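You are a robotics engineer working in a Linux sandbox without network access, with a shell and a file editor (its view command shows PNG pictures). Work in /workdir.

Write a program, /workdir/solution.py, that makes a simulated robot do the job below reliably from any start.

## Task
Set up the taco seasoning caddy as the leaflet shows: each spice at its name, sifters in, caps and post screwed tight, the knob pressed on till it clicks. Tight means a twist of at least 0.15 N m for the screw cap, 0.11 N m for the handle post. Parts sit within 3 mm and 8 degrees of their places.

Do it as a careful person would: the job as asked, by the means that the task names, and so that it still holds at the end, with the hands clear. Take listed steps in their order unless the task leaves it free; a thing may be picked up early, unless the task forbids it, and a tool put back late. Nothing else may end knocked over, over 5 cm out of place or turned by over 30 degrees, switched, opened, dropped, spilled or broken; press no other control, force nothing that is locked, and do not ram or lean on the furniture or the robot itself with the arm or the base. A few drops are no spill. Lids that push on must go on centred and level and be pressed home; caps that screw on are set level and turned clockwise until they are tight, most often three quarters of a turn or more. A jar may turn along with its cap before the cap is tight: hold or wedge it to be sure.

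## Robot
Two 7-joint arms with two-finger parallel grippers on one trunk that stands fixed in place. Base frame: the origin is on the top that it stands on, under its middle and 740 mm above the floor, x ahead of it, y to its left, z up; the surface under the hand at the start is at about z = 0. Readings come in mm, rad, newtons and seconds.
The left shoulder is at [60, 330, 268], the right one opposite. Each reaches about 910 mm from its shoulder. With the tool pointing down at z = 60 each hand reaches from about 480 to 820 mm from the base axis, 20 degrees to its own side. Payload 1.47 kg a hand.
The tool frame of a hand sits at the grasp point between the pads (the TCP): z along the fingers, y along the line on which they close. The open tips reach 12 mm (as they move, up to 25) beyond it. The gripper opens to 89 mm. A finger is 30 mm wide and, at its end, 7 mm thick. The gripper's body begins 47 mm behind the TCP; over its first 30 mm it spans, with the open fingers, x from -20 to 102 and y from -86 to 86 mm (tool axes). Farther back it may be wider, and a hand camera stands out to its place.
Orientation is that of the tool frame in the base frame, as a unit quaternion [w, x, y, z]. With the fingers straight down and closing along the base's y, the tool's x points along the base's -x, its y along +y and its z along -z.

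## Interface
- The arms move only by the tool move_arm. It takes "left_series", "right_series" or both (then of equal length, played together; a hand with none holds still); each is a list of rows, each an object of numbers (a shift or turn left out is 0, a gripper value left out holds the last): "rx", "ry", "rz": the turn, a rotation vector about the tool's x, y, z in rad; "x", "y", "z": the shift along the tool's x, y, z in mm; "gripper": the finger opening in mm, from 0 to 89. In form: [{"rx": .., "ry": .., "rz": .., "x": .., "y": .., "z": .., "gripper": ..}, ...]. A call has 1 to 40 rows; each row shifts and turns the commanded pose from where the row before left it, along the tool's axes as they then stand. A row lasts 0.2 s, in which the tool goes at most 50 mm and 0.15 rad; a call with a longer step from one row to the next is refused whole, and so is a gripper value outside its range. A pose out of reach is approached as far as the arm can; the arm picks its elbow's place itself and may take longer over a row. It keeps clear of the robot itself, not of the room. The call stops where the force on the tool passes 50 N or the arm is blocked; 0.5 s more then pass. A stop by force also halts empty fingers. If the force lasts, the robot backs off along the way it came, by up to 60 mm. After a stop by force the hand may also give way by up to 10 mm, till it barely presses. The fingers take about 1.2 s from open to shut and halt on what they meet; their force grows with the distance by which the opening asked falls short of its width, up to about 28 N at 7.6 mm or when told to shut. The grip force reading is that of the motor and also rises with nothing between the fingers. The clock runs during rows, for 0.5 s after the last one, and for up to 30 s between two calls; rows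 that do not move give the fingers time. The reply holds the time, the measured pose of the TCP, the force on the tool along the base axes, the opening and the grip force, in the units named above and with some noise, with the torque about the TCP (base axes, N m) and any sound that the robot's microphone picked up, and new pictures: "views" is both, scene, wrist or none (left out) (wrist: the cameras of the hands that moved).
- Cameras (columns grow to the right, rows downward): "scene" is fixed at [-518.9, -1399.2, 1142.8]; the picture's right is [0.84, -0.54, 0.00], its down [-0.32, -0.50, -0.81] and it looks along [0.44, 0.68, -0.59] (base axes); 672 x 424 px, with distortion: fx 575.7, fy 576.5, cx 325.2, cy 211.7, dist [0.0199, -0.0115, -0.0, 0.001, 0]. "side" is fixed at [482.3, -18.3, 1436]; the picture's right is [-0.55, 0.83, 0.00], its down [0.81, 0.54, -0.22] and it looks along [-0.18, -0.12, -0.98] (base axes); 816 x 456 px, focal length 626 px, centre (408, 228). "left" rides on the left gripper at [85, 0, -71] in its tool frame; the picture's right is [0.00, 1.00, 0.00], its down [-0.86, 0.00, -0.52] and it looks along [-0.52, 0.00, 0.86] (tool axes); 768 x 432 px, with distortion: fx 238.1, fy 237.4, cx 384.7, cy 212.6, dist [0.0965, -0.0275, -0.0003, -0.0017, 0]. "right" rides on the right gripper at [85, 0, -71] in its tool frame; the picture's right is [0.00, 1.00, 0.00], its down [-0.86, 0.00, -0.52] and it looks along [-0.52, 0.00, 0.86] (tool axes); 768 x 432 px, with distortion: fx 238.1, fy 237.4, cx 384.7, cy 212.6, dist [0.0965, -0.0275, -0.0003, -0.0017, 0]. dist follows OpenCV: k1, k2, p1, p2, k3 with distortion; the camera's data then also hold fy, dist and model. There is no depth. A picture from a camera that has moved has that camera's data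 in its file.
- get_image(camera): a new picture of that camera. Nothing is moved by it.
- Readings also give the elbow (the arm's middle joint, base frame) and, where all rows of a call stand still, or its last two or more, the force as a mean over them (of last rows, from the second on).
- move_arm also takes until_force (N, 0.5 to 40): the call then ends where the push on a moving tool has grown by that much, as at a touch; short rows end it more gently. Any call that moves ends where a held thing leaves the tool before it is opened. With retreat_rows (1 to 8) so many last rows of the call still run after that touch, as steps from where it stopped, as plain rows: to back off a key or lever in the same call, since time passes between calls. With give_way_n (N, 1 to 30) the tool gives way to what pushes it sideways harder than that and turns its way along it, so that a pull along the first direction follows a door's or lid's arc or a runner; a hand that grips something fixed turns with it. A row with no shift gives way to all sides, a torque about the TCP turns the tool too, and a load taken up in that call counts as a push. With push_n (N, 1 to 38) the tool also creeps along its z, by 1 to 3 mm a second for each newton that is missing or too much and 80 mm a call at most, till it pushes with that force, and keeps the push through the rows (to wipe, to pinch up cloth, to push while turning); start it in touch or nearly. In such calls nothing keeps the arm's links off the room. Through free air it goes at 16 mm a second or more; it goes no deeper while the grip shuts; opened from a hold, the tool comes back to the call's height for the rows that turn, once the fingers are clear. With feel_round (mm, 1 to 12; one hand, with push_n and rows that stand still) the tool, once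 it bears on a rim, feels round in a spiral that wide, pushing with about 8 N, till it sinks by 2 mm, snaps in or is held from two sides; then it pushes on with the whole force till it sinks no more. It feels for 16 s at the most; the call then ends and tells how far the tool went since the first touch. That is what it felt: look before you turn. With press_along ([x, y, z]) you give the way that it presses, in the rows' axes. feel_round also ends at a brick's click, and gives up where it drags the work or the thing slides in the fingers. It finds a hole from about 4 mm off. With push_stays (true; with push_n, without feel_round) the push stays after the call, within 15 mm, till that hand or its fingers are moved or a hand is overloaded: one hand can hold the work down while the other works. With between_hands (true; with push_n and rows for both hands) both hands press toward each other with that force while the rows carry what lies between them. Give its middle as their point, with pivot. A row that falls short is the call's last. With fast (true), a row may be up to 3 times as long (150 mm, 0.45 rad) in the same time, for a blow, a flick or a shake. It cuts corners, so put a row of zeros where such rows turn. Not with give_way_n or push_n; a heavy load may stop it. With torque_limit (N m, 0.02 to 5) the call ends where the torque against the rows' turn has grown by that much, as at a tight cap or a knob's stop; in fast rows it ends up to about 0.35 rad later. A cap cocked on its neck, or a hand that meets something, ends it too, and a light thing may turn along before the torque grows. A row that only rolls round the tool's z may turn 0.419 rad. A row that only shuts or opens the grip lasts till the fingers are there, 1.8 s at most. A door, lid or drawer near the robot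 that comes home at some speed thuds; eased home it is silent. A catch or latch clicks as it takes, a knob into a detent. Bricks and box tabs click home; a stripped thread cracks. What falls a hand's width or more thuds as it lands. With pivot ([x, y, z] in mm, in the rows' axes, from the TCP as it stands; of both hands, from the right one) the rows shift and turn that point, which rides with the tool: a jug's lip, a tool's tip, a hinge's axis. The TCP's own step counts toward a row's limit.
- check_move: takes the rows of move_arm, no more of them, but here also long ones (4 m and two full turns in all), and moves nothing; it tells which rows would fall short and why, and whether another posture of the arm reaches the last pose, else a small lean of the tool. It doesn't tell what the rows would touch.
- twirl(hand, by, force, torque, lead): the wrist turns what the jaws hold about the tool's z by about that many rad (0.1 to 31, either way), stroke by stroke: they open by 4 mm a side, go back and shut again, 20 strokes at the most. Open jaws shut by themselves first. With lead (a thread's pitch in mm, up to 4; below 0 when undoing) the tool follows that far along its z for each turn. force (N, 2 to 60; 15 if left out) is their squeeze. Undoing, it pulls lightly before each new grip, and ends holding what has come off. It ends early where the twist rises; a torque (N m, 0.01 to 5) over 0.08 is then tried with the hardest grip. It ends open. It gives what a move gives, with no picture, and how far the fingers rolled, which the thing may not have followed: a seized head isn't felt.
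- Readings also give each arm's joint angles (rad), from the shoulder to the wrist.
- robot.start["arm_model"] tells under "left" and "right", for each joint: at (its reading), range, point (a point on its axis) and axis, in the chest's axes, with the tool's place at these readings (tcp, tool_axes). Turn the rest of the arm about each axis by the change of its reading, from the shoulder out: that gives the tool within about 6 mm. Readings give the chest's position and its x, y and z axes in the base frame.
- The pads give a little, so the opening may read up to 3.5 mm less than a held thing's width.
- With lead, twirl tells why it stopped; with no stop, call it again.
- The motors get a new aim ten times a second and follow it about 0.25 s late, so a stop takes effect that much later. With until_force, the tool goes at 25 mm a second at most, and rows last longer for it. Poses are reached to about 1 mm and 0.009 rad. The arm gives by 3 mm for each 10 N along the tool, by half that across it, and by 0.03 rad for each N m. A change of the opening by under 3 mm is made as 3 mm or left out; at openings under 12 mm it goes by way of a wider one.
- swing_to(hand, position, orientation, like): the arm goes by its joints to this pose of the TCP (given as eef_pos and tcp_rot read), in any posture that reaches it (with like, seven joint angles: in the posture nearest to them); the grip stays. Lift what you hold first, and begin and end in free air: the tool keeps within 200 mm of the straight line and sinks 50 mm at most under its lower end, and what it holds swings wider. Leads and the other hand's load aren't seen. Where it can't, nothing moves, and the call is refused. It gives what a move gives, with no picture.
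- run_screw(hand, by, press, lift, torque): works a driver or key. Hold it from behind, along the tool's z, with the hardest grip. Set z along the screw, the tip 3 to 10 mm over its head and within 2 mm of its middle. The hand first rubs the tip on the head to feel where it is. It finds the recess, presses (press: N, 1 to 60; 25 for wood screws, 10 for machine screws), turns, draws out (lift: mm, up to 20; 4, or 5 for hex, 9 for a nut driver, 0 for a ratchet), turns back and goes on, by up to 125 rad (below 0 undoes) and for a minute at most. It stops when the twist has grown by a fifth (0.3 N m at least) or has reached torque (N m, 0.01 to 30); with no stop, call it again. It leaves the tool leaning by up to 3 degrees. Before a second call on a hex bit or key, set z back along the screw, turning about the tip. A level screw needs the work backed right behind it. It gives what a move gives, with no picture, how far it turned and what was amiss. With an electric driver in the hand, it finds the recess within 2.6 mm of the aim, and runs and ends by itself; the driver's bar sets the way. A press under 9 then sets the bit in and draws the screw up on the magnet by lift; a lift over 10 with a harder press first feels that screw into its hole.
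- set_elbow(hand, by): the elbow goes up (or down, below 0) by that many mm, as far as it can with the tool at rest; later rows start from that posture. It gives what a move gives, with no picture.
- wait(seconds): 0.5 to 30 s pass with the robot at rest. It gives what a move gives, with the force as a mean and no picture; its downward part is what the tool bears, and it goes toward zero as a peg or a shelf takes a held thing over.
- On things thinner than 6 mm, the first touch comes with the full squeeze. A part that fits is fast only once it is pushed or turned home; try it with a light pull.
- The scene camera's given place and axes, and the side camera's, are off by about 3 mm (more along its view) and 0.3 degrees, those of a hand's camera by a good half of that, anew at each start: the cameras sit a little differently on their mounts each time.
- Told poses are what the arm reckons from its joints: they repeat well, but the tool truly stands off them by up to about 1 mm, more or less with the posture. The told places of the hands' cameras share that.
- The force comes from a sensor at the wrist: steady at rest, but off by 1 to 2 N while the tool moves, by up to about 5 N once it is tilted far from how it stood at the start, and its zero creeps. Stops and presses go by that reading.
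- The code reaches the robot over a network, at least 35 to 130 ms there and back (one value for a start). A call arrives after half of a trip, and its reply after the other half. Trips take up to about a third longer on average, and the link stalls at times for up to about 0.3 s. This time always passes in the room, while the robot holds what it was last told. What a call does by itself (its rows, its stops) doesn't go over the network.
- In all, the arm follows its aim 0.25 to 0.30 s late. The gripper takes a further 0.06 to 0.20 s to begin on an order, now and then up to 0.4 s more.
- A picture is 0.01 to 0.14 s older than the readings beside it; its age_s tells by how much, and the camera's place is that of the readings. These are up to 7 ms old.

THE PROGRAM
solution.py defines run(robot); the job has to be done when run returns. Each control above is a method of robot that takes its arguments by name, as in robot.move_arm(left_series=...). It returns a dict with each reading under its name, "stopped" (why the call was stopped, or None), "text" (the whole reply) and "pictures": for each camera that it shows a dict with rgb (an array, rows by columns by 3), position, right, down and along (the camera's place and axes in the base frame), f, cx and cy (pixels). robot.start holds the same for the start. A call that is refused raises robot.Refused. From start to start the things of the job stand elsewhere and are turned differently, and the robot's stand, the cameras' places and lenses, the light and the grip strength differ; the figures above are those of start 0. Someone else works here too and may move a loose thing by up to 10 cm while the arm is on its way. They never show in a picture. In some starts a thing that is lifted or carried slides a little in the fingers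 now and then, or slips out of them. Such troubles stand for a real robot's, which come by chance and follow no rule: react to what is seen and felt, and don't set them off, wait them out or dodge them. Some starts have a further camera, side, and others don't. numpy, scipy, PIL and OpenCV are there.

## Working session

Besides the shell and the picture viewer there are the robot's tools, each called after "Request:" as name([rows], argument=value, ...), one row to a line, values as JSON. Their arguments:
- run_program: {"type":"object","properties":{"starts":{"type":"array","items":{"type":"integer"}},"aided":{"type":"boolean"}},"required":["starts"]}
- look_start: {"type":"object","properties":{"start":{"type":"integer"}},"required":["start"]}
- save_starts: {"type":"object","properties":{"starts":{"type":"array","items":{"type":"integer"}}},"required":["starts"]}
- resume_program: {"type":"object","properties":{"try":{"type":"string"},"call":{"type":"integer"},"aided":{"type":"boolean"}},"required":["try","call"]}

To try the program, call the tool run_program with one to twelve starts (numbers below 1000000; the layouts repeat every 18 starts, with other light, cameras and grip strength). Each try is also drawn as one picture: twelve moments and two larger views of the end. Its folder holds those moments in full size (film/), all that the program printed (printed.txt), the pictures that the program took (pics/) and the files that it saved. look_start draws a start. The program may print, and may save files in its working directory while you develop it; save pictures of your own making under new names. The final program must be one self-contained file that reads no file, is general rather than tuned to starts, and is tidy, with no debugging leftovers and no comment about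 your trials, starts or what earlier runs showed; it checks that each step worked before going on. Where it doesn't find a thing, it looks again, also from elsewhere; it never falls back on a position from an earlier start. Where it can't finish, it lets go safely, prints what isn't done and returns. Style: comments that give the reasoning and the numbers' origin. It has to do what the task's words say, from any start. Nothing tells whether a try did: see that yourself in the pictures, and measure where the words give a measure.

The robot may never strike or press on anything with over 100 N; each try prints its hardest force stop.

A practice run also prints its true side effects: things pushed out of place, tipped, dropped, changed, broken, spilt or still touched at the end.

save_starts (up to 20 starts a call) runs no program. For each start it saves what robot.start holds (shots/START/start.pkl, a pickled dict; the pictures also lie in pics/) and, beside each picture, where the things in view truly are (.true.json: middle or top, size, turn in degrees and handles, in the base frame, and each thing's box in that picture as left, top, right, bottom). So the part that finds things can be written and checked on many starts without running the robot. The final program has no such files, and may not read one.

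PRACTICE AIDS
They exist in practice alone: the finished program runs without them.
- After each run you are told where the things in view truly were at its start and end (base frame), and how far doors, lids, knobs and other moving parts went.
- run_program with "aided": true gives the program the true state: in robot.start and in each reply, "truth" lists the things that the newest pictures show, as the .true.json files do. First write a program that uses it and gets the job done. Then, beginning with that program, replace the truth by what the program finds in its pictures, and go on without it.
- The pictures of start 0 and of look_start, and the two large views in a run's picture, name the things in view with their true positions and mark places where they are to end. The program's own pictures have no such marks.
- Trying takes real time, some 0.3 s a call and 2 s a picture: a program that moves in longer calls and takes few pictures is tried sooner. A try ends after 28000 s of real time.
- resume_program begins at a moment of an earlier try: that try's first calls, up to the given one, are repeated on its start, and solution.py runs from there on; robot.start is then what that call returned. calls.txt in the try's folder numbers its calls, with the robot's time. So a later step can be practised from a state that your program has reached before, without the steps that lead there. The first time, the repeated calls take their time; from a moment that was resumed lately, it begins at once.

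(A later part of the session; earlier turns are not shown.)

```bash
cd /workdir; cat src/00_head.py src/10_edges.py src/15_models.py
```

```text
"""Sets up the taco seasoning caddy.

Lengths are in mm, angles in rad (unless written in degrees), forces in N, all in the base frame.
"""
import itertools

import cv2
import numpy as np
from PIL import Image, ImageDraw, ImageFont
from scipy.optimize import linear_sum_assignment
from scipy.spatial.transform import Rotation

UP = np.array([0.0, 0.0, 1.0])
DEG = np.pi / 180


# ---------------------------------------------------------------- geometry

def turn(vector):
    """The rotation matrix (or stack of them) for a rotation vector."""
    return Rotation.from_rotvec(np.array(vector, float)).as_matrix()


def turn_vector(matrix):
    return Rotation.from_matrix(matrix).as_rotvec()


def about_z(angle):
    return turn(np.multiply.outer(angle, UP))


def norm(v):
    return np.linalg.norm(v, axis=-1)


def unit(v):
    return v / np.maximum(norm(v), 1e-9)[..., None]


def wrap(angle):
    return (angle + np.pi) % (2 * np.pi) - np.pi


def bearing(v):
    return np.arctan2(v[1], v[0])


def pose(p=(0, 0, 0), R=np.eye(3)):
    """A 4 x 4 pose."""
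    T = np.eye(4)
    T[:3, :3], T[:3, 3] = R, p
    return T


def apply(T, points):
    return np.asarray(points) @ T[:3, :3].T + T[:3, 3]


def shifted(T, by):
    return pose(T[:3, 3] + by, T[:3, :3])


def tilt(T):
    """The angle between a pose's z and the vertical."""
    return np.arccos(np.clip(T[2, 2], -1, 1))


def grid(*axes):
    return np.stack(np.meshgrid(*axes, indexing='ij'), -1).reshape(-1, len(axes))


def circle(radius, n=24, centre=(0, 0)):
    a = np.arange(n) * 2 * np.pi / n
    return radius * np.c_[np.cos(a), np.sin(a)] + centre


def oblong(half_x, half_y, radius=0.0, n=1):
    """A counter-clockwise rectangle; each corner is rounded with n straight pieces."""
    corners = []
    for k, (sx, sy) in enumerate(((1, 1), (-1, 1), (-1, -1), (1, -1))):
        a = (k + np.linspace(0, 1, n + 1 if radius else 1)) * np.pi / 2
        corners.append(np.c_[sx * (half_x - radius) + radius * np.cos(a), sy * (half_y - radius) + radius * np.sin(a)])
    return np.vstack(corners)


def at_height(outline, z):
    return np.c_[outline, np.full(len(outline), z)]


# ---------------------------------------------------------------- edge models
# A model is a table with a row for each short piece of edge: its middle (0:3), its direction times
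# its length (3:6), the normals of the faces to its left (6:9) and right (9:12), and then how it
# looks: weight and contrast as an outline (12, 13) and as an inner edge (14, 15). Contrast is +1
# where the thing (or the left face) is the darker side, -1 where it is the lighter, 0 if unknown.

def pieces(start, end, left, right, looks, spacing):
    rows = []
    for a, b, l, r in zip(*np.broadcast_arrays(start, end, left, right)):
        n = max(1, round(norm(b - a) / spacing))
        rows += [np.r_[a + (b - a) * (i + 0.5) / n, (b - a) / n, l, r, looks] for i in range(n)]
    return np.array(rows)


def prism(outline, bottom, top, tone=0, weights=(1, 1, 1), inner=(0, 0, 0), spacing=7):
    """The edges of an upright prism; weights and inner go with its (bottom rim, sides, top rim)."""
    low, high = at_height(outline, bottom), at_height(outline, top)
    out = np.cross(unit(np.roll(low, -1, 0) - low), UP)
    ends = ((low, np.roll(low, -1, 0), out, -UP), (low, high, np.roll(out, 1, 0), out),
            (high, np.roll(high, -1, 0), UP, out))
    return np.vstack([pieces(*e, (w, tone, i, 0), spacing) for e, w, i in zip(ends, weights, inner) if w or i])


def marking(outline, z, tone, weight=1.0, spacing=7):
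    """The border of a darker (+1) or lighter (-1) patch on a face that looks up."""
    p = at_height(outline, z)
    return pieces(p, np.roll(p, -1, 0), UP, UP, (0, 0, weight, tone), spacing)


def placed(model, T):
    rows = model.copy()
    rows[:, :12] = (model[:, :12].reshape(-1, 3) @ T[:3, :3].T).reshape(-1, 12)
    rows[:, :3] += T[:3, 3]
    return rows


# ---------------------------------------------------------------- the things (measured on the product)
# A part's frame has its origin in the middle of its foot, z up its axis. The caddy's origin lies on
# the table under its stud, x towards a pocket.

FLOOR = 22.0            # height of the pockets' floor
MAT = 7.0               # thickness of the two mats
POCKETS = [pose(R=about_z(k * 72 * DEG)) @ pose((66, 0, FLOOR)) for k in range(5)]


def caddy_model():
    pocket = np.vstack([prism(oblong(24.8, 24.8, 6.5, 2), 0, 16, 1, (1, 0, 1), spacing=12),
                        prism(oblong(21.8, 21.8, 4, 2)[::-1], 0, 16, 1, (1, 0, 1), spacing=12),
                        marking(oblong(8, 29) + (36, 0), 0, -1, spacing=12)])
    return np.vstack([placed(pocket, T) for T in POCKETS] + [marking(circle(115, 48), FLOOR, 0, 0.5, 20)])


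def jar_model():
    """Clear glass: what shows is the body as far up as the spice goes, the mouth and the four labels."""
    label = marking(oblong(14.15, 6.6), 21.0, -1, 2, 5)
    on_face = pose((0, 0, 40.2), turn((90 * DEG, 0, 0)))
    return np.vstack([prism(oblong(20.5, 20.5, 6, 2), 0.3, 57.5, 0, (1, 1, 0), (0.3, 0, 0)), marking(circle(15.2, 16), 82.5, 0, 0.5),
                      prism(oblong(19.6, 19.6, 4, 2), 0, 57.5, 0, (0, 0, 0.7), (0, 0, 0.7))]
                     + [placed(label, pose(R=about_z(k * 90 * DEG)) @ on_face) for k in range(4)])


def jar_skin():
    """The spice shows from above, and on each side below the label."""
    side = grid((19,), (-8, 8), (14, 24), (1,), (0,), (0,)).reshape(-1, 3)
    return np.vstack([grid((-8, 0, 8), (-8, 0, 8), (56,), (0,), (0,), (1,))]
                     + [(side @ about_z(k * 90 * DEG)).reshape(-1, 6) for k in range(4)])


def underside(radius, z, tone):
    """A ring on a face that looks down."""
    return placed(marking(circle(radius, 20), -z, tone), FLIPPED)


class Kind:
    """One kind of part.

    Its looks: model; tints, its colours as Shot.tint gives them; skin, the points at which to read
    them, each with the way it faces (zero: any way); clear, the least edge support of a true find.
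    Its grasp: width between the pads; pinch, the height on it that they close on; depth, how far
    the tips go past that; lean, the most the tool may lean against its axis when it is put in.
    Its seat, as heights of its foot over the table: rim, where it stops if it misses; rest, where
    it stops if it goes in; home, where it ends. capture is how far off it still finds its way in."""

    def __init__(self, name, count, outline, height, skin, tints, **more):
        self.name, self.count, self.outline, self.height, self.tints = name, count, outline, height, np.array(tints)
        self.radius, self.square = outline[:, 0].max(), name == 'shaker'
        self.skin = np.pad(skin, ((0, 0), (0, 6 - skin.shape[1])))
        self.hull = np.vstack([at_height(outline, 0), at_height(outline, height)])
        self.middle = np.array([0, 0, height / 2])
        self.__dict__.update(more)


FLIPPED = pose(R=turn((np.pi, 0, 0)))
CADDY = caddy_model()
# The leaflet is a tent card, 418 wide; its face rises 300 mm at 60 degrees from its foot, the origin.
LEAFLET_HULL = np.array([(x, y, z) for y in (-209, 209) for x, z in ((0, 0), (150, 260), (195, 0))], float)
LEAFLET = placed(marking(oblong(150, 209) + (150, 0), 0, -1, spacing=15), pose(R=turn((0, -60 * DEG, 0))))
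MATS = ((130, 115), (135, 115))         # half sizes of the white mat and the blue one
SPICES = dict(CHILLI=(-0.57, 0.72, 0.26), PAPRIKA=(-0.37, 0.44, 0.68), CUMIN=(-0.49, 0.02, 0.15),
              GARLIC=(0.41, -0.21, -0.43), OREGANO=(-0.31, -0.37, 0.09))

SHAKER = Kind('shaker', 5, oblong(21, 21, 5), 82, jar_skin(), list(SPICES.values()), model=jar_model(), clear=0.18,
              width=42, pinch=48, depth=10, lean=40 * DEG, rim=38, rest=22, home=22, capture=1.8)
SIFTER = Kind('sifter', 5, circle(17.2, 12), 13.5, at_height(circle(13, 9), 11), [(0.65, -0.25, -0.68)],
              model=np.vstack([prism(circle(17.25), 7.5, 13.7, -1, (0.7, 0.7, 1), (0, 0, 0.5)),
                               marking(circle(1.75, 6), 13.7, 1), underside(14, 0, 0), underside(12, 0, 1)]), clear=0.36,
              width=33.5, pinch=10, depth=5, lean=40 * DEG, rim=104, rest=100.5, home=96.5, capture=2.2)
CAP = Kind('cap', 5, circle(21.5, 12), 23, at_height(circle(11, 9), 12), [(-1.3, -0.2, -0.59)],
           model=np.vstack([prism(circle(21.4), 0.3, 23, 1, inner=(0, 0, 0.3)), underside(18.5, 0, 1)]), clear=0.36,
           width=42.5, pinch=13, depth=7, lean=45 * DEG, rim=108, rest=95.7, home=90, capture=2.5)
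POST = Kind('post', 1, circle(11, 12), 137, grid((0,), (0,), np.linspace(20, 115, 9)), [(-0.27, 0.05, 0.41)],
            model=np.vstack([prism(circle(10.9, 16), 0.5, 126.5, 0, (2, 1, 1), spacing=14),
                             prism(circle(4.8, 12), 127, 136.5, 0, (0, 1, 1), (0, 0, 1))]), clear=0.3,
            width=22, pinch=100, depth=17, lean=50 * DEG, rim=36.4, rest=26.5, home=22, capture=1.3)
KNOB = Kind('knob', 1, circle(18, 12), 24, at_height(circle(10, 9), 12), [(-0.62, 0.99, 0.55)],
            model=np.vstack([prism(circle(18), 0, 24, 0), underside(5, 0, 1)]), clear=0.36,
            width=36, pinch=13, depth=6, lean=40 * DEG, rim=159, rest=148.6, home=146, capture=2.5)
KINDS = (SHAKER, SIFTER, CAP, POST, KNOB)
```

```bash
cd /workdir; cat src/20_shot.py src/30_find.py
```

```text
# ---------------------------------------------------------------- pictures and model fitting

def sample(image, uv):
    """Bilinear look-up at any array of pixel positions; zero outside the picture."""
    flat = np.float32(uv).reshape(-1, 2)
    rows = -(-len(flat) // 1024)
    padded = np.resize(flat, (rows, 1024, 2)) if rows > 1 else flat[None]
    out = cv2.remap(image, padded, None, cv2.INTER_LINEAR)
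    return out.reshape(-1, *image.shape[2:])[:len(flat)].reshape(*uv.shape[:-1], *image.shape[2:])


def finger_reach(opening):
    """How far the tips stand beyond the TCP: 12 mm when open, more as their 55 mm links swing in."""
    return np.sqrt(55.0 ** 2 - (opening / 2 - 9.0) ** 2) - 30.0


class Camera:
    """What is learnt about one hand camera: how it really sits on its mount, and its colour cast."""

    def __init__(self):
        self.mount = np.eye(4)
        self.wood = None


class Shot:
    """One undistorted picture of a hand camera, with its edge maps."""

    def __init__(self, picture, camera, tool, opening):
        self.camera, self.tool = camera, tool
        self.f = np.array([picture['f'], picture.get('fy', picture['f'])], np.float32)
        self.centre = np.array([picture['cx'], picture['cy']], np.float32)
        K = np.array([[self.f[0], 0, self.centre[0]], [0, self.f[1], self.centre[1]], [0, 0, 1.0]])
        size = picture['rgb'].shape[1::-1]
        maps = cv2.initUndistortRectifyMap(K, np.array(picture.get('dist', [0] * 5), float), None, K, size, cv2.CV_32FC1)
        self.rgb = cv2.remap(picture['rgb'], *maps, cv2.INTER_CUBIC, borderMode=cv2.BORDER_REPLICATE)
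        R = Rotation.from_matrix([picture['right'], picture['down'], picture['along']]).as_matrix()
        self.told = pose(-R @ np.array(picture['position'], float), R)
        self.soft = cv2.GaussianBlur(self.rgb, (0, 0), 1.2)
        self.levels = self.edge_maps()
        self.clear = self.beside_gripper(opening) & (maps[0] > 2) & (maps[0] < size[0] - 3) \
            & (maps[1] > 2) & (maps[1] < size[1] - 3)
        self.hide([])

    @property
    def view(self):
        """Takes base coordinates to camera coordinates."""
        return self.camera.mount @ self.told

    @property
    def eye(self):
        return np.linalg.inv(self.view)[:3, 3]

    def pixels(self, points):
        q = apply(self.view, points)
        return q[..., :2] / np.maximum(q[..., 2:], 1) * self.f + self.centre

    def edge_maps(self):
        """Per pixel: the brightness gradient, and the colour gradient with its angle doubled (which
        drops its sign). Both are divided by their neighbourhood's strongest, so that faint and strong
        edges count alike whatever the exposure. Three coarser levels serve the wide searches."""
        smooth = cv2.GaussianBlur(np.float32(self.rgb), (0, 0), 0.8)
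        # Shadows change brightness and not hue, so the two hue channels count more.
        mixed = cv2.transform(smooth, np.array([[0.33, 0.34, 0.33], [0.7, -0.7, 0], [0.3, 0.3, -0.6]]))
        gx, gy = (cv2.Sobel(mixed, -1, dx, 1 - dx, scale=0.125) for dx in (1, 0))
        total = np.ones((1, 3))
        cos2, sin2 = cv2.transform(gx * gx - gy * gy, total), cv2.transform(2 * gx * gy, total)
        strength = np.sqrt(cv2.magnitude(cos2, sin2)) + 1e-3
        # The floor is the grain and the wood's figure: 0.8 grey levels a pixel, plus 2.5 %.
        scale = cv2.blur(cv2.dilate(strength, np.ones((5, 5))) + 0.025 * mixed[..., 0], (3, 3)) + 0.8
        level = cv2.merge([gx[..., 0] / scale, gy[..., 0] / scale, cos2 / strength / scale, sin2 / strength / scale])
        levels = [np.int16(level * 1000)]
        for _ in range(3):
            level = cv2.pyrDown(level)
            # Thin edges fade as they spread; the gain brings them back to full strength.
            levels.append(np.int16(level * 1000 * 1.5 ** len(levels)))
        return levels

    def beside_gripper(self, opening):
        mask = np.ones(self.rgb.shape[:2], np.uint8)
        half, tip = opening / 2, finger_reach(opening)
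        finger = grid((-16, 16), (half - 0.5, half + 13), (tip + 1, tip - 50))
        links = grid((-13, 13), (half + 5, half + 26), (tip - 36, tip - 50))
        links = np.vstack([links, grid((-15, 15), (30, 58 + half / 2), (-50,))])
        body = grid((-20, 36), (-62, 62), (-47, -62))
        for points in (finger, finger * (1, -1, 1), links, links * (1, -1, 1), body):
            self.fill(mask, apply(self.tool, points), 0)
        return cv2.erode(mask, np.ones((9, 5))) > 0

    def fill(self, image, points, value):
        uv = np.int32(np.clip(self.pixels(points), -4000, 4000).round())
        cv2.fillConvexPoly(image, cv2.convexHull(uv), value)

    def hide(self, hulls):
        """Notes how far one can see at each pixel, given the corner points of things in the way."""
        depth = np.full(self.clear.shape, 5000, np.int16)
        far = [apply(self.view, h)[:, 2] for h in hulls]
        for i in np.argsort([-z.mean() for z in far]):
            if far[i].min() > 10:
                self.fill(depth, hulls[i], int(far[i].mean()))
        self.depth = depth * self.clear

    def in_field(self, points, radius):
        q = apply(self.view, points)
        return (np.abs(q[..., :2]) < q[..., 2:] * self.centre / self.f + 1.5 * radius).all(-1)

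    def sees(self, uv, depth):
        h, w = self.depth.shape
        u, v = np.clip(uv[..., 0], 0, w - 1).astype(int), np.clip(uv[..., 1], 0, h - 1).astype(int)
        return (depth > 20) & (depth < self.depth[v, u])

    def tint(self, points):
        """The colour at these points as (brightness, red over green, yellow over blue), in logarithms
        and relative to the table's wood, which takes out the exposure and the cast. NaN where hidden."""
        uv = self.pixels(points)
        f = np.log((sample(self.soft, uv) + 8.0) / (self.camera.wood + 8))
        f = f @ np.array([[1 / 3, 1, 0.5], [1 / 3, -1, 0.5], [1 / 3, 0, -1]])
        return np.where(self.sees(uv, apply(self.view, points)[..., 2])[..., None], f, np.nan)

    def project(self, model, T):
        """The model's pieces for a stack of model-to-camera poses: pixel, normal, weight, contrast."""
        model, R, t = np.float32(model), np.float32(T[:, :3, :3]), np.float32(T[:, None, :3, 3])
        eye = -(t @ R)[:, 0]
        left, right = (eye @ n.T > (n * model[:, :3]).sum(1) for n in (model[:, 6:9], model[:, 9:12]))
        q, d = model[:, :3] @ R.transpose(0, 2, 1) + t, model[:, 3:6] @ R.transpose(0, 2, 1)
        z = np.maximum(q[..., 2:], 1)
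        uv = q[..., :2] / z
        along = (d[..., :2] - uv * d[..., 2:]) * (self.f / z)
        length = np.hypot(along[..., 0], along[..., 1]) + 1e-6
        normal = np.stack([-along[..., 1] / length, along[..., 0] / length], -1)
        uv = uv * self.f + self.centre
        both = left & right
        weight = ((left ^ right) * model[:, 12] + both * model[:, 14]) * length * self.sees(uv, z[..., 0])
        return uv, normal, weight, (np.float32(left) - right) * model[:, 13] + both * model[:, 15]

    def response(self, uv, normal, contrast, level=0):
        """How well the picture shows such an edge there, from -1 to 1."""
        m = sample(self.levels[level], uv / 2 ** level) * np.float32(0.001)
        nx, ny = normal[..., 0], normal[..., 1]
        return np.where(contrast != 0, contrast * (m[..., 0] * nx + m[..., 1] * ny),
                        m[..., 2] * (nx * nx - ny * ny) + m[..., 3] * 2 * nx * ny)


def support(model, poses, shots, level=0):
    """For each pose: the mean response along the model's visible edges, and the root of their length
    in pixels. The first says how well it fits; the product of the two, how sure that is."""
    total, length = np.zeros(len(poses)), np.zeros(len(poses))
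    for shot in shots:
        T = shot.view @ poses
        near = np.flatnonzero(shot.in_field(poses[:, :3, 3], norm(model[:, :3]).max()))
        for i in np.array_split(near, len(near) // 600 + 1) if len(near) else []:
            uv, normal, weight, contrast = shot.project(model, T[i])
            total[i] += (weight * shot.response(uv, normal, contrast, level)).sum(1)
            length[i] += weight.sum(1)
    # 30 pixels of doubt keep a pose of which hardly anything shows from scoring well.
    return total / (length + 30), np.sqrt(length)


def fit(model, T, shots, spread, reaches=(4, 3, 2, 1.5, 1, 1), pivot=0.0, axes=np.eye(3)):
    """Pulls the model onto the nearest edges in the shots, by Gauss-Newton steps.

    spread says how far the pose may be off: 3 shifts, 3 turns (along the given axes, about the
    point at the height pivot on the model's z), and optionally 6 more for the camera's mount.
    A zero holds that freedom fast. reaches are the search ranges of the rounds, in pixels.
    Returns the pose and the change of the mount."""
    spread = np.r_[spread, np.zeros(12 - len(spread))]
    free = np.eye(12)[spread > 0] * spread[spread > 0, None]
    centre = apply(T, (0, 0, pivot))

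    def poses(x):
        d = x @ free
        moves, mounts = np.tile(np.eye(4), (2, len(d), 1, 1))
        moves[:, :3, :3], mounts[:, :3, :3] = turn(d[:, 3:6] @ axes.T), turn(d[:, 9:])
        moves[:, :3, 3], mounts[:, :3, 3] = centre - moves[:, :3, :3] @ centre + d[:, :3] @ axes.T, d[:, 6:9]
        return moves @ T, mounts

    x, nudge = np.zeros(len(free)), 0.02
    for reach in reaches:
        things, mounts = poses(x + nudge * np.eye(len(x) + 1, len(x), -1))
        offsets = np.float32(np.linspace(-1, 1, 17) * (1.5 * reach + 0.5))
        H, g = np.eye(len(x)), -x
        for shot in shots:
            uv, normal, weight, contrast = shot.project(model, mounts @ shot.view @ things)
            on = weight[0] > 0
            if not on.any():
                continue
            uv, normal, weight, contrast = uv[:, on], normal[0, on], weight[0, on], contrast[0, on]
            J = ((uv[1:] - uv[0]) * normal).sum(-1).T / nudge
            profile = shot.response(uv[0, :, None] + offsets[:, None] * normal[:, None], normal[:, None], contrast[:, None])
            rows = np.arange(len(profile))
            k = np.clip((profile * np.exp(-0.3 * (offsets / reach) ** 2)).argmax(1), 1, len(offsets) - 2)
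            a, b, c = profile[rows, k - 1], profile[rows, k], profile[rows, k + 1]
            miss = offsets[k] + (offsets[1] - offsets[0]) * np.clip((c - a) / np.maximum(4 * b - 2 * a - 2 * c, 1e-3), -1, 1)
            # One independent measure for each 10 pixels of clear edge, good to half the reach.
            w = 0.4 * weight * np.maximum(b - 0.1, 0) / (reach ** 2 + 2 * miss ** 2)
            H, g = H + J.T @ (J * w[:, None]), g + J.T @ (w * miss)
        x = x + np.linalg.solve(H, g)
    things, mounts = poses(x[None])
    return things[0], mounts[0]


# ---------------------------------------------------------------- finding things

def learn_wood(camera, shots):
    """The table is the commonest brown thing in a survey; its colour is the reference for all others."""
    r, g, b = np.vstack([s.rgb[::4, ::4][s.clear[::4, ::4]] for s in shots]).T.astype(float)
    brown = (r > g) & (g > b) & (b < 0.6 * r) & (r > 50)
    camera.wood = np.median(np.c_[r, g, b][brown], 0)


def likeness(kind, points, shots, facing=np.zeros(3)):
    """From 0 to 1, how well each set of points (second last axis) has each of the kind's tints.
    Shade mostly moves brightness; a hue scatters the more, the stronger it is."""
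    scatter = (0.55, 0.12, 0.3) + np.abs(kind.tints) * (0, 0.2, 0.3)
    total, seen = 0.0, 0.0
    for shot in shots:
        match = np.exp(-0.5 * (((shot.tint(points)[..., None, :] - kind.tints) / scatter) ** 2).sum(-1))
        # Near pictures say more than far ones, and glass mirrors the room when seen at a slant.
        sight = shot.eye - points
        square = np.where(facing.any(-1), np.maximum((unit(sight) * facing).sum(-1) - 0.3, 0), 1)
        weight = np.isfinite(match) * (square / np.maximum(norm(sight), 150) ** 2)[..., None]
        total, seen = total + (np.nan_to_num(match) * weight).sum(-2), seen + weight.sum(-2)
    return total / (seen + 1e-6)


def attitudes(kind, fallen):
    """The ways a part can rest on a level top at height 0, with its middle over the origin."""
    ways = [about_z(a * DEG) for a in (range(0, 90, 15) if kind.square else (0,))]
    if fallen:
        step = 10 if kind is POST else 20
        ways = [about_z(a * DEG) @ turn((0, 90 * DEG, 0)) for a in range(0, 360, step)]
        if kind in (SIFTER, CAP, KNOB):
            # Upside down, or with one side up on the edge of a mat.
            ways += [FLIPPED[:3, :3]] + [turn((x, y, 0)) for x, y in circle(24 * DEG, 8)]
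    return np.array([pose(-R @ kind.middle * (1, 1, 0) - UP * (kind.hull @ R[2]).min(), R) for R in ways])


class Part:
    def __init__(self, kind, T):
        self.kind, self.T = kind, T
        self.name = kind.name
        self.rating = self.quality = 0.0

    @property
    def centre(self):
        return apply(self.T, self.kind.middle)

    @property
    def hull(self):
        return apply(self.T, self.kind.hull)

    def tints(self, shots):
        skin = self.kind.skin
        return likeness(self.kind, apply(self.T, skin[:, :3]), shots, skin[:, 3:] @ self.T[:3, :3].T)


def best_fit(kind, seeds, shots, reaches=(4, 3, 2, 1.5, 1, 1), lean=0.15):
    """Fits the model from each seed and returns the best supported result as a part."""
    spread = (4, 4, 4, lean, lean, 0.15 * kind.square)
    fits = np.array([fit(kind.model, T, shots, spread, reaches, kind.height / 2, T[:3, :3])[0] for T in seeds])
    mean, root = support(kind.model, fits, shots)
    i = np.argmax(mean * root)
    part = Part(kind, fits[i])
    part.quality = mean[i]
    part.rating = mean[i] * root[i] * np.sqrt(part.tints(shots).max())
    return part


def search(kind, places, shots, fallen, most):
    """Looks for parts resting at the given places (x, y, height of the top there). Colour picks the
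    places worth trying, the blurred edges rank them, and the best are fitted in full."""
    ways = attitudes(kind, fallen)
    inside = np.c_[circle(kind.radius / 2, 3), [apply(ways[0], kind.middle)[2]] * 3]
    places = places[likeness(kind, places[:, None] + inside, shots).max(-1) > 0.15]
    poses = np.tile(ways, (len(places), 1, 1, 1))
    poses[:, :, :3, 3] += places[:, None]
    poses = poses.reshape(-1, 4, 4)
    if len(poses) > 8000:
        poses = poses[np.argsort(-np.prod(support(kind.model[::7], poses, shots, 1), 0))[:8000]]
    score = np.prod(support(kind.model, poses, shots, 1), 0)
    centres = poses[:, :3, :3] @ kind.middle + poses[:, :3, 3]
    found = []
    while len(found) < most and (score > 1).any():
        near = norm(centres - centres[score.argmax()]) < max(kind.radius, 17)
        rivals = np.flatnonzero(near)[np.argsort(-score[near])[:5]]
        found.append(best_fit(kind, poses[rivals], shots))
        score[near] = 0
    return found


def overlap(a, b):
    """Whether two finds cannot both be real, because their axes come too near each other."""
    axes = [apply(p.T, p.kind.middle + np.outer(np.linspace(-1, 1, 9), UP) * max(p.kind.height / 2 - p.kind.radius, 0)) for p in (a, b)]
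    return norm(axes[0][:, None] - axes[1]).min() < 0.75 * (a.kind.radius + b.kind.radius)


def find(kind, places, shots, known=(), most=10, fallen=True):
    """The parts of a kind that the shots show, standing or fallen, best first, apart from known ones."""
    found = []
    tried = search(kind, places, shots, False, most) + (search(kind, places, shots, True, most) if fallen else [])
    for part in sorted(tried, key=lambda p: -p.rating):
        if part.rating > 4 and part.quality > kind.clear and not any(overlap(part, o) for o in found + list(known)):
            found.append(part)
    return found


def name_shakers(found, shots):
    """Gives each spice the candidate that suits it best, all five taken together."""
    merit = np.array([p.rating * p.tints(shots) / p.tints(shots).max() for p in found]).reshape(-1, len(SPICES))
    named = []
    for i, k in zip(*linear_sum_assignment(-np.log(merit + 0.1))):
        if merit[i, k] > 3:
            found[i].name = list(SPICES)[k]
            named.append(found[i])
    return named


def flat_poses(xyyaw):
    poses = np.tile(np.eye(4), (len(xyyaw), 1, 1))
    poses[:, :2, 3], poses[:, :3, :3] = xyyaw[:, :2], about_z(xyyaw[:, 2])
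    return poses


def find_standing(model, xyyaw, shots):
    """The best pose of a large thing that stands on the table, and its support."""
    poses = flat_poses(xyyaw)
    best = np.argsort(-np.prod(support(model[::len(model) // 60], poses, shots, 2), 0))[:8]
    fits = np.array([fit(model, T, shots, (8, 8, 0, 0, 0, 0.1), (6, 4, 3, 2, 1))[0] for T in poses[best]])
    mean, root = support(model, fits, shots)
    return fits[np.argmax(mean * root)], mean[np.argmax(mean * root)]


def reads_as(grey, word):
    """How well dark lettering, three pixels to the mm, matches the word in plain bold capitals."""
    font = ImageFont.load_default(60)
    sheet = Image.new('L', (500, 100))
    ImageDraw.Draw(sheet).text((10, 10), word, 255, font, stroke_width=2, stroke_fill=255)
    letters = np.float32(sheet.crop(sheet.getbbox()))

    def strokes(image):
        return cv2.GaussianBlur(image, (0, 0), 1.5) - cv2.GaussianBlur(image, (0, 0), 6)

    # The words fill 46 to 54 mm of the label's 58; a capital is about 0.95 as wide as it is high.
    sizes = [(w, round(w / len(word) / aspect)) for w in range(138, 163, 3) for aspect in (0.8, 0.95)]
    patterns = (np.pad(cv2.resize(letters, size, interpolation=cv2.INTER_AREA), 3) for size in sizes)
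    return max(cv2.matchTemplate(-strokes(grey), strokes(p), cv2.TM_CCOEFF_NORMED).max() for p in patterns)


def read_pockets(caddy, shots):
    """Reads the label on the rim before each pocket. Returns each spice's pocket number, and by
    how much this reading beats the next best one."""
    match = np.zeros((5, 5))
    # The label's middle lies 36 mm out from the pocket's, and the letters' feet point outwards.
    on_label = grid(36 + np.arange(-24, 25) / 3, np.arange(-87, 88) / 3, (0,))
    for k, pocket in enumerate(POCKETS):
        T = caddy @ pocket
        points = apply(T, on_label)
        # The pocket's wall hides the label from a camera on its inner side.
        usable = [s for s in shots if s.sees(s.pixels(points), 50).all()]
        if usable:
            shot = max(usable, key=lambda s: unit(s.eye - points.mean(0)) @ (T[:3, 0] + UP))
            grey = np.float32(sample(shot.rgb, shot.pixels(points)).mean(-1).reshape(49, -1))
            match[:, k] = [reads_as(grey, word) for word in SPICES]
    orders = np.array(list(itertools.permutations(range(5))))
    totals = match[np.arange(5), orders].sum(1)
    second, best = np.argsort(totals)[-2:]
    return dict(zip(SPICES, orders[best])), totals[best] - totals[second]
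```

```bash
cd /workdir; cat src/40_arm.py src/50_room.py
```

```text
# ---------------------------------------------------------------- the arms

class Trouble(Exception):
    """A step did not go as meant; the step above it looks again and tries anew."""


class Dropped(Trouble):
    pass


DOWN = np.diag([1.0, -1.0, -1.0])       # fingers down, the camera on the side of +x


def pointing(p, yaw, lean=0.0):
    """A tool pose with the camera on the side of that bearing; a positive lean lifts the camera."""
    return pose(p, about_z(yaw) @ DOWN @ turn((0, lean, 0)))


def backed(T, by):
    return T @ pose((0, 0, -by))


class Arm:
    def __init__(self, robot, name, readings):
        self.robot, self.name, self.readings = robot, name, readings
        self.side = 1 if name == 'left' else -1
        self.camera = Camera()
        self.bias = np.eye(4)       # where this arm's reckoning puts the caddy, in the caddy's frame
        self.aim = self.tool        # rows count from the commanded pose, so it is kept track of
        model = robot.start['arm_model'][name]
        chest = pose(robot.start['chest position'], np.array(robot.start['chest axes']).T)
        self.rest, self.limits = np.array(model['at']), np.array(model['range'])
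        self.points, self.axes = apply(chest, model['point']), unit(np.array(model['axis']) @ chest[:3, :3].T)
        self.rest_tool = chest @ pose(model['tcp'], np.array(model['tool_axes']).T)
        self.base = self.points[0, :2]

    @property
    def tool(self):
        w, x, y, z = self.readings[self.name + '_tcp_rot']
        return pose(self.readings[self.name + '_eef_pos'], Rotation.from_quat((x, y, z, w)).as_matrix())

    @property
    def opening(self):
        return self.readings[self.name + '_gripper_width']

    @property
    def joints(self):
        return np.array(self.readings[self.name + '_joint angles'])

    def forward(self, joints):
        """The tool's pose, and each joint's point and axis."""
        T, points, axes = np.eye(4), [], []
        for R, point, axis in zip(turn(self.axes * (joints - self.rest)[:, None]), self.points, self.axes):
            points.append(T[:3, :3] @ point + T[:3, 3])
            axes.append(T[:3, :3] @ axis)
            T = T @ pose(point - R @ point, R)
        return T @ self.rest_tool, np.array(points), np.array(axes)

    def solve(self, T, joints=None, roll=2.3):
        """Joint angles for a pose with the elbow straight up, or None if it is not well within reach.
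        In rows the arm shifts its elbow and so its last joint by up to 0.7 rad, and swings about
        when that joint meets its end at 3.05: hence the limit on the roll."""
        fresh = joints is None
        if fresh:
            heading = bearing(apply(T, (0, 0, -200))[:2] - self.base)
            yaw = np.arctan2(T[1, 0] + T[0, 1], T[0, 0] - T[1, 1])
            way = np.sign(self.axes[0, 2])
            joints = (way * heading, -0.1, 0, 2, 0, 1.2, way * wrap(heading - yaw))
        joints, used = np.array(joints, float), [0, 1, 3, 4, 5, 6]
        for _ in range(25):
            now, points, axes = self.forward(joints)
            error = np.r_[(T[:3, 3] - now[:3, 3]) / 300, turn_vector(T[:3, :3] @ now[:3, :3].T)]
            if np.abs(error).max() < 1e-3:
                break
            J = np.r_[np.cross(axes, now[:3, 3] - points).T / 300, axes.T][:, used]
            step = J.T @ np.linalg.solve(J @ J.T + 1e-4 * np.eye(6), error)
            joints[used] += step * min(1, 0.5 / np.abs(step).max())
        else:
            return None
        if fresh:
            joints[6] = wrap(joints[6])
        inside = (joints > self.limits[:, 0] + 0.06).all() and (joints < self.limits[:, 1] - 0.06).all()
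        # Not stretched out (fourth joint), and the wrist not straight (sixth), where it would whip round.
        return joints if inside and joints[3] > 0.7 and joints[5] > 0.2 and abs(joints[6]) < roll else None

    def call(self, control, **arguments):
        try:
            reply = getattr(self.robot, control)(**arguments)
        except self.robot.Refused as refusal:
            raise Trouble(f'{control} was refused: {refusal}') from None
        self.readings.update(reply)
        if 'left the tool' in (reply['stopped'] or ''):
            self.aim = self.tool
            raise Dropped('the part slipped out of the fingers')
        return reply

    def rows(self, waypoints, step):
        """Straight rows from the commanded pose through the waypoints, within a row's 0.15 rad."""
        rows, now = [], self.aim
        for T in waypoints:
            shift, spin = T[:3, 3] - now[:3, 3], turn_vector(now[:3, :3].T @ T[:3, :3])
            n = int(max(norm(shift) / step, norm(spin) / 0.145)) + 1
            for i in range(n):
                R = now[:3, :3] @ turn(spin * i / n)
                rows.append(dict(zip(('x', 'y', 'z', 'rx', 'ry', 'rz'), (np.r_[R.T @ shift, spin] / n).tolist())))
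            now = T
        return rows

    def play(self, rows, **options):
        return self.call('move_arm', **{self.name + '_series': rows}, **options)

    def move(self, *waypoints, step=35, opening=None):
        """Through free air."""
        rows = self.rows(waypoints, step)
        if opening is not None:
            rows[0]['gripper'] = float(opening)
        for i in range(0, len(rows), 40):
            stopped = self.play(rows[i:i + 40])['stopped']
            if stopped:
                self.aim = self.tool
                raise Trouble(stopped)
        self.arrive(waypoints[-1])

    def arrive(self, goal):
        """Poses are reached to 1 mm and 0.009 rad; a greater miss means that the count was off."""
        miss = np.linalg.inv(goal) @ self.tool
        far, turned = norm(miss[:3, 3]), norm(turn_vector(miss[:3, :3]))
        self.aim = goal if far < 1.8 and turned < 0.014 else self.tool
        if far > 12 or turned > 0.1:
            raise Trouble(f'the {self.name} hand fell {far:.0f} mm short')

    def feel(self, shift, force):
        """Goes straight until it has gone all the way or meets that force; tells whether it touched."""
        start, way = self.aim, unit(shift)
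        touched = bool(self.play(self.rows([shifted(start, shift)], 5), until_force=force)['stopped'])
        self.aim = shifted(start, way * ((self.tool - start)[:3, 3] @ way) if touched else shift)
        return touched

    def swing(self, T, joints):
        x, y, z, w = Rotation.from_matrix(T[:3, :3]).as_quat().tolist()
        stopped = self.call('swing_to', hand=self.name, position=T[:3, 3].tolist(), orientation=[w, x, y, z],
                            like=joints.tolist())['stopped']
        if stopped:
            self.aim = self.tool
            raise Trouble(stopped)
        self.arrive(T)

    def grip(self, opening):
        self.play([{'gripper': float(opening)}])

    def look(self):
        picture = self.robot.get_image(camera=self.name)['pictures'][self.name]
        return Shot(picture, self.camera, self.tool, self.opening)


# ---------------------------------------------------------------- what is in the way

class Solid:
    """A box whose upright edges are rounded; with radius = half width it is a cylinder."""

    def __init__(self, T, half_x, half_y, bottom, top, radius=0.0):
        self.inverse = np.linalg.inv(T @ pose((0, 0, (bottom + top) / 2)))
        self.half, self.radius = np.array([half_x, half_y, (top - bottom) / 2]), radius

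    def distance(self, points):
        q = np.abs(apply(self.inverse, points)) - self.half
        x, y, z = q[..., 0] + self.radius, q[..., 1] + self.radius, q[..., 2]
        side = np.hypot(np.maximum(x, 0), np.maximum(y, 0)) + np.minimum(np.maximum(x, y), 0) - self.radius
        return np.hypot(np.maximum(side, 0), np.maximum(z, 0)) + np.minimum(np.maximum(side, z), 0)


def cylinder(T, radius, bottom, top):
    return Solid(T, radius, radius, bottom, top, radius)


def solids_of(part):
    if part.kind is SHAKER:
        return [Solid(part.T, 21, 21, 0, 65, 5), cylinder(part.T, 17.3, 60, 82)]
    if part.kind is SIFTER:
        return [cylinder(part.T, 14, 0, 8), cylinder(part.T, 17.2, 7.5, 13.5)]
    return [cylinder(part.T, part.kind.radius, 0, part.kind.height)]


def finger_balls(opening):
    """The fingers as rows of (x, y, z, radius) in the tool frame: 30 wide, 7 thick at the tip, then 12."""
    half, tip, across = opening / 2, finger_reach(opening), np.linspace(-15, 15, 5)
    finger = np.vstack([grid(across, (half, half + 7), (tip,), (0,)),
                        grid(across, (half, half + 12), tip - np.array([8, 20, 34]), (0,))])
    return np.vstack([finger, finger * (1, -1, 1, 1)])


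def body_balls(opening):
    """The rest of the hand, with about 5 mm to spare all round."""
    half, tip = opening / 2, finger_reach(opening)
    links = np.array([(0, half + 18, tip - 50, 16), (0, half + 27, tip - 68, 18), (0, 46 + half / 2, -66, 22)])
    return np.vstack([links, links * (1, -1, 1, 1),
                      grid((-12, 12), (-36, -12, 12, 36), (-72, -100), (29,)),      # housing
                      grid((55, 86), (-8, 8), (-74,), (27,)),                       # camera on its bracket
                      grid((-56,), (-12, 12), (-118, -148), (27,)),                 # box on the wrist
                      grid((0,), (0,), (-140, -190, -240, -280), (55,))])           # wrist


def hand_balls(opening):
    return np.vstack([finger_balls(opening), body_balls(opening)])


def clearance(balls, poses, solids):
    """For each tool pose, the least distance between the balls and the solids (at most 60)."""
    poses = np.reshape(poses, (-1, 4, 4))
    points = balls[:, :3] @ poses[:, :3, :3].transpose(0, 2, 1) + poses[:, None, :3, 3]
    least = np.full(len(poses), 60.0)
    span = (norm(balls[:, :3]) + balls[:, 3]).max()
    for solid in solids:
        near = solid.distance(poses[:, :3, 3]) < span + least
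        if near.any():
            least[near] = np.minimum(least[near], (solid.distance(points[near]) - balls[:, 3]).min(1))
    return least


class Room:
    """Where everything stands, as far as it has been seen."""

    def __init__(self, arms):
        # Each arm's foot and first link, and the trunk's pole with its bracket.
        self.fixed = [cylinder(pose((*arm.base, 0)), r, 0, top) for arm in arms for r, top in ((64, 14), (52, 330))]
        self.fixed.append(Solid(np.eye(4), 75, 60, 0, 900, 45))
        self.caddy, self.leaflet = None, None
        self.mats, self.parts = [], []
        self.mounted = {}       # part: its pose in the caddy's frame

    def add_leaflet(self, T):
        """The card stands against the wall, under a shelf that comes as far forward as its foot."""
        self.leaflet = T
        face = T @ pose(R=turn((0, -60 * DEG, 0))) @ pose((150, 0, 0))
        self.fixed += [Solid(face, 150, 211, -150, 2), Solid(T @ pose((395, 0, 0)), 200, 2000, -100, 1500),
                       Solid(T @ pose((200, 0, 0)), 215, 2000, 585, 1500)]

    def move_caddy(self, T):
        self.caddy = T
        for part, local in self.mounted.items():
            part.T = T @ local

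    def ground(self):
        """What parts may rest on, and fingertips may come within a millimetre of."""
        solids = [Solid(np.eye(4), 3000, 3000, -500, 0)] + self.mats
        if self.caddy is not None:
            solids.append(cylinder(self.caddy, 115, -50, FLOOR))
        return solids

    def things(self, but=()):
        solids = self.fixed + [s for part in self.parts if part not in but for s in solids_of(part)]
        if self.caddy is not None:
            solids += [Solid(self.caddy @ T, 24.8, 24.8, -5, 16, 6) for T in POCKETS] + [cylinder(self.caddy, 4, 0, 36)]
        return solids

    def height(self, xy):
        """The height of the ground at these places."""
        points = at_height(np.reshape(xy, (-1, 2)), 1.0)
        return np.max([(s.distance(points) < 0) * (s.half[2] - s.inverse[2, 3]) for s in self.ground()[1:]]
                      + [np.zeros(len(points))], 0)

    def places(self, centre, half_x, half_y, step=5):
        """A grid of places on the ground, less those inside the robot, the leaflet or the wall."""
        xy = grid(np.arange(-half_x, half_x, step), np.arange(-half_y, half_y, step)) + centre[:2]
        places = np.c_[xy, self.height(xy)]
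        return places[np.min([s.distance(places + 5 * UP) for s in self.fixed], 0) > 3]

    def blinds(self, but=()):
        """The corners of what may hide a part from a camera."""
        hulls = [part.hull for part in self.parts if part not in but]
        return hulls + ([] if self.leaflet is None else [apply(self.leaflet, LEAFLET_HULL)])
```

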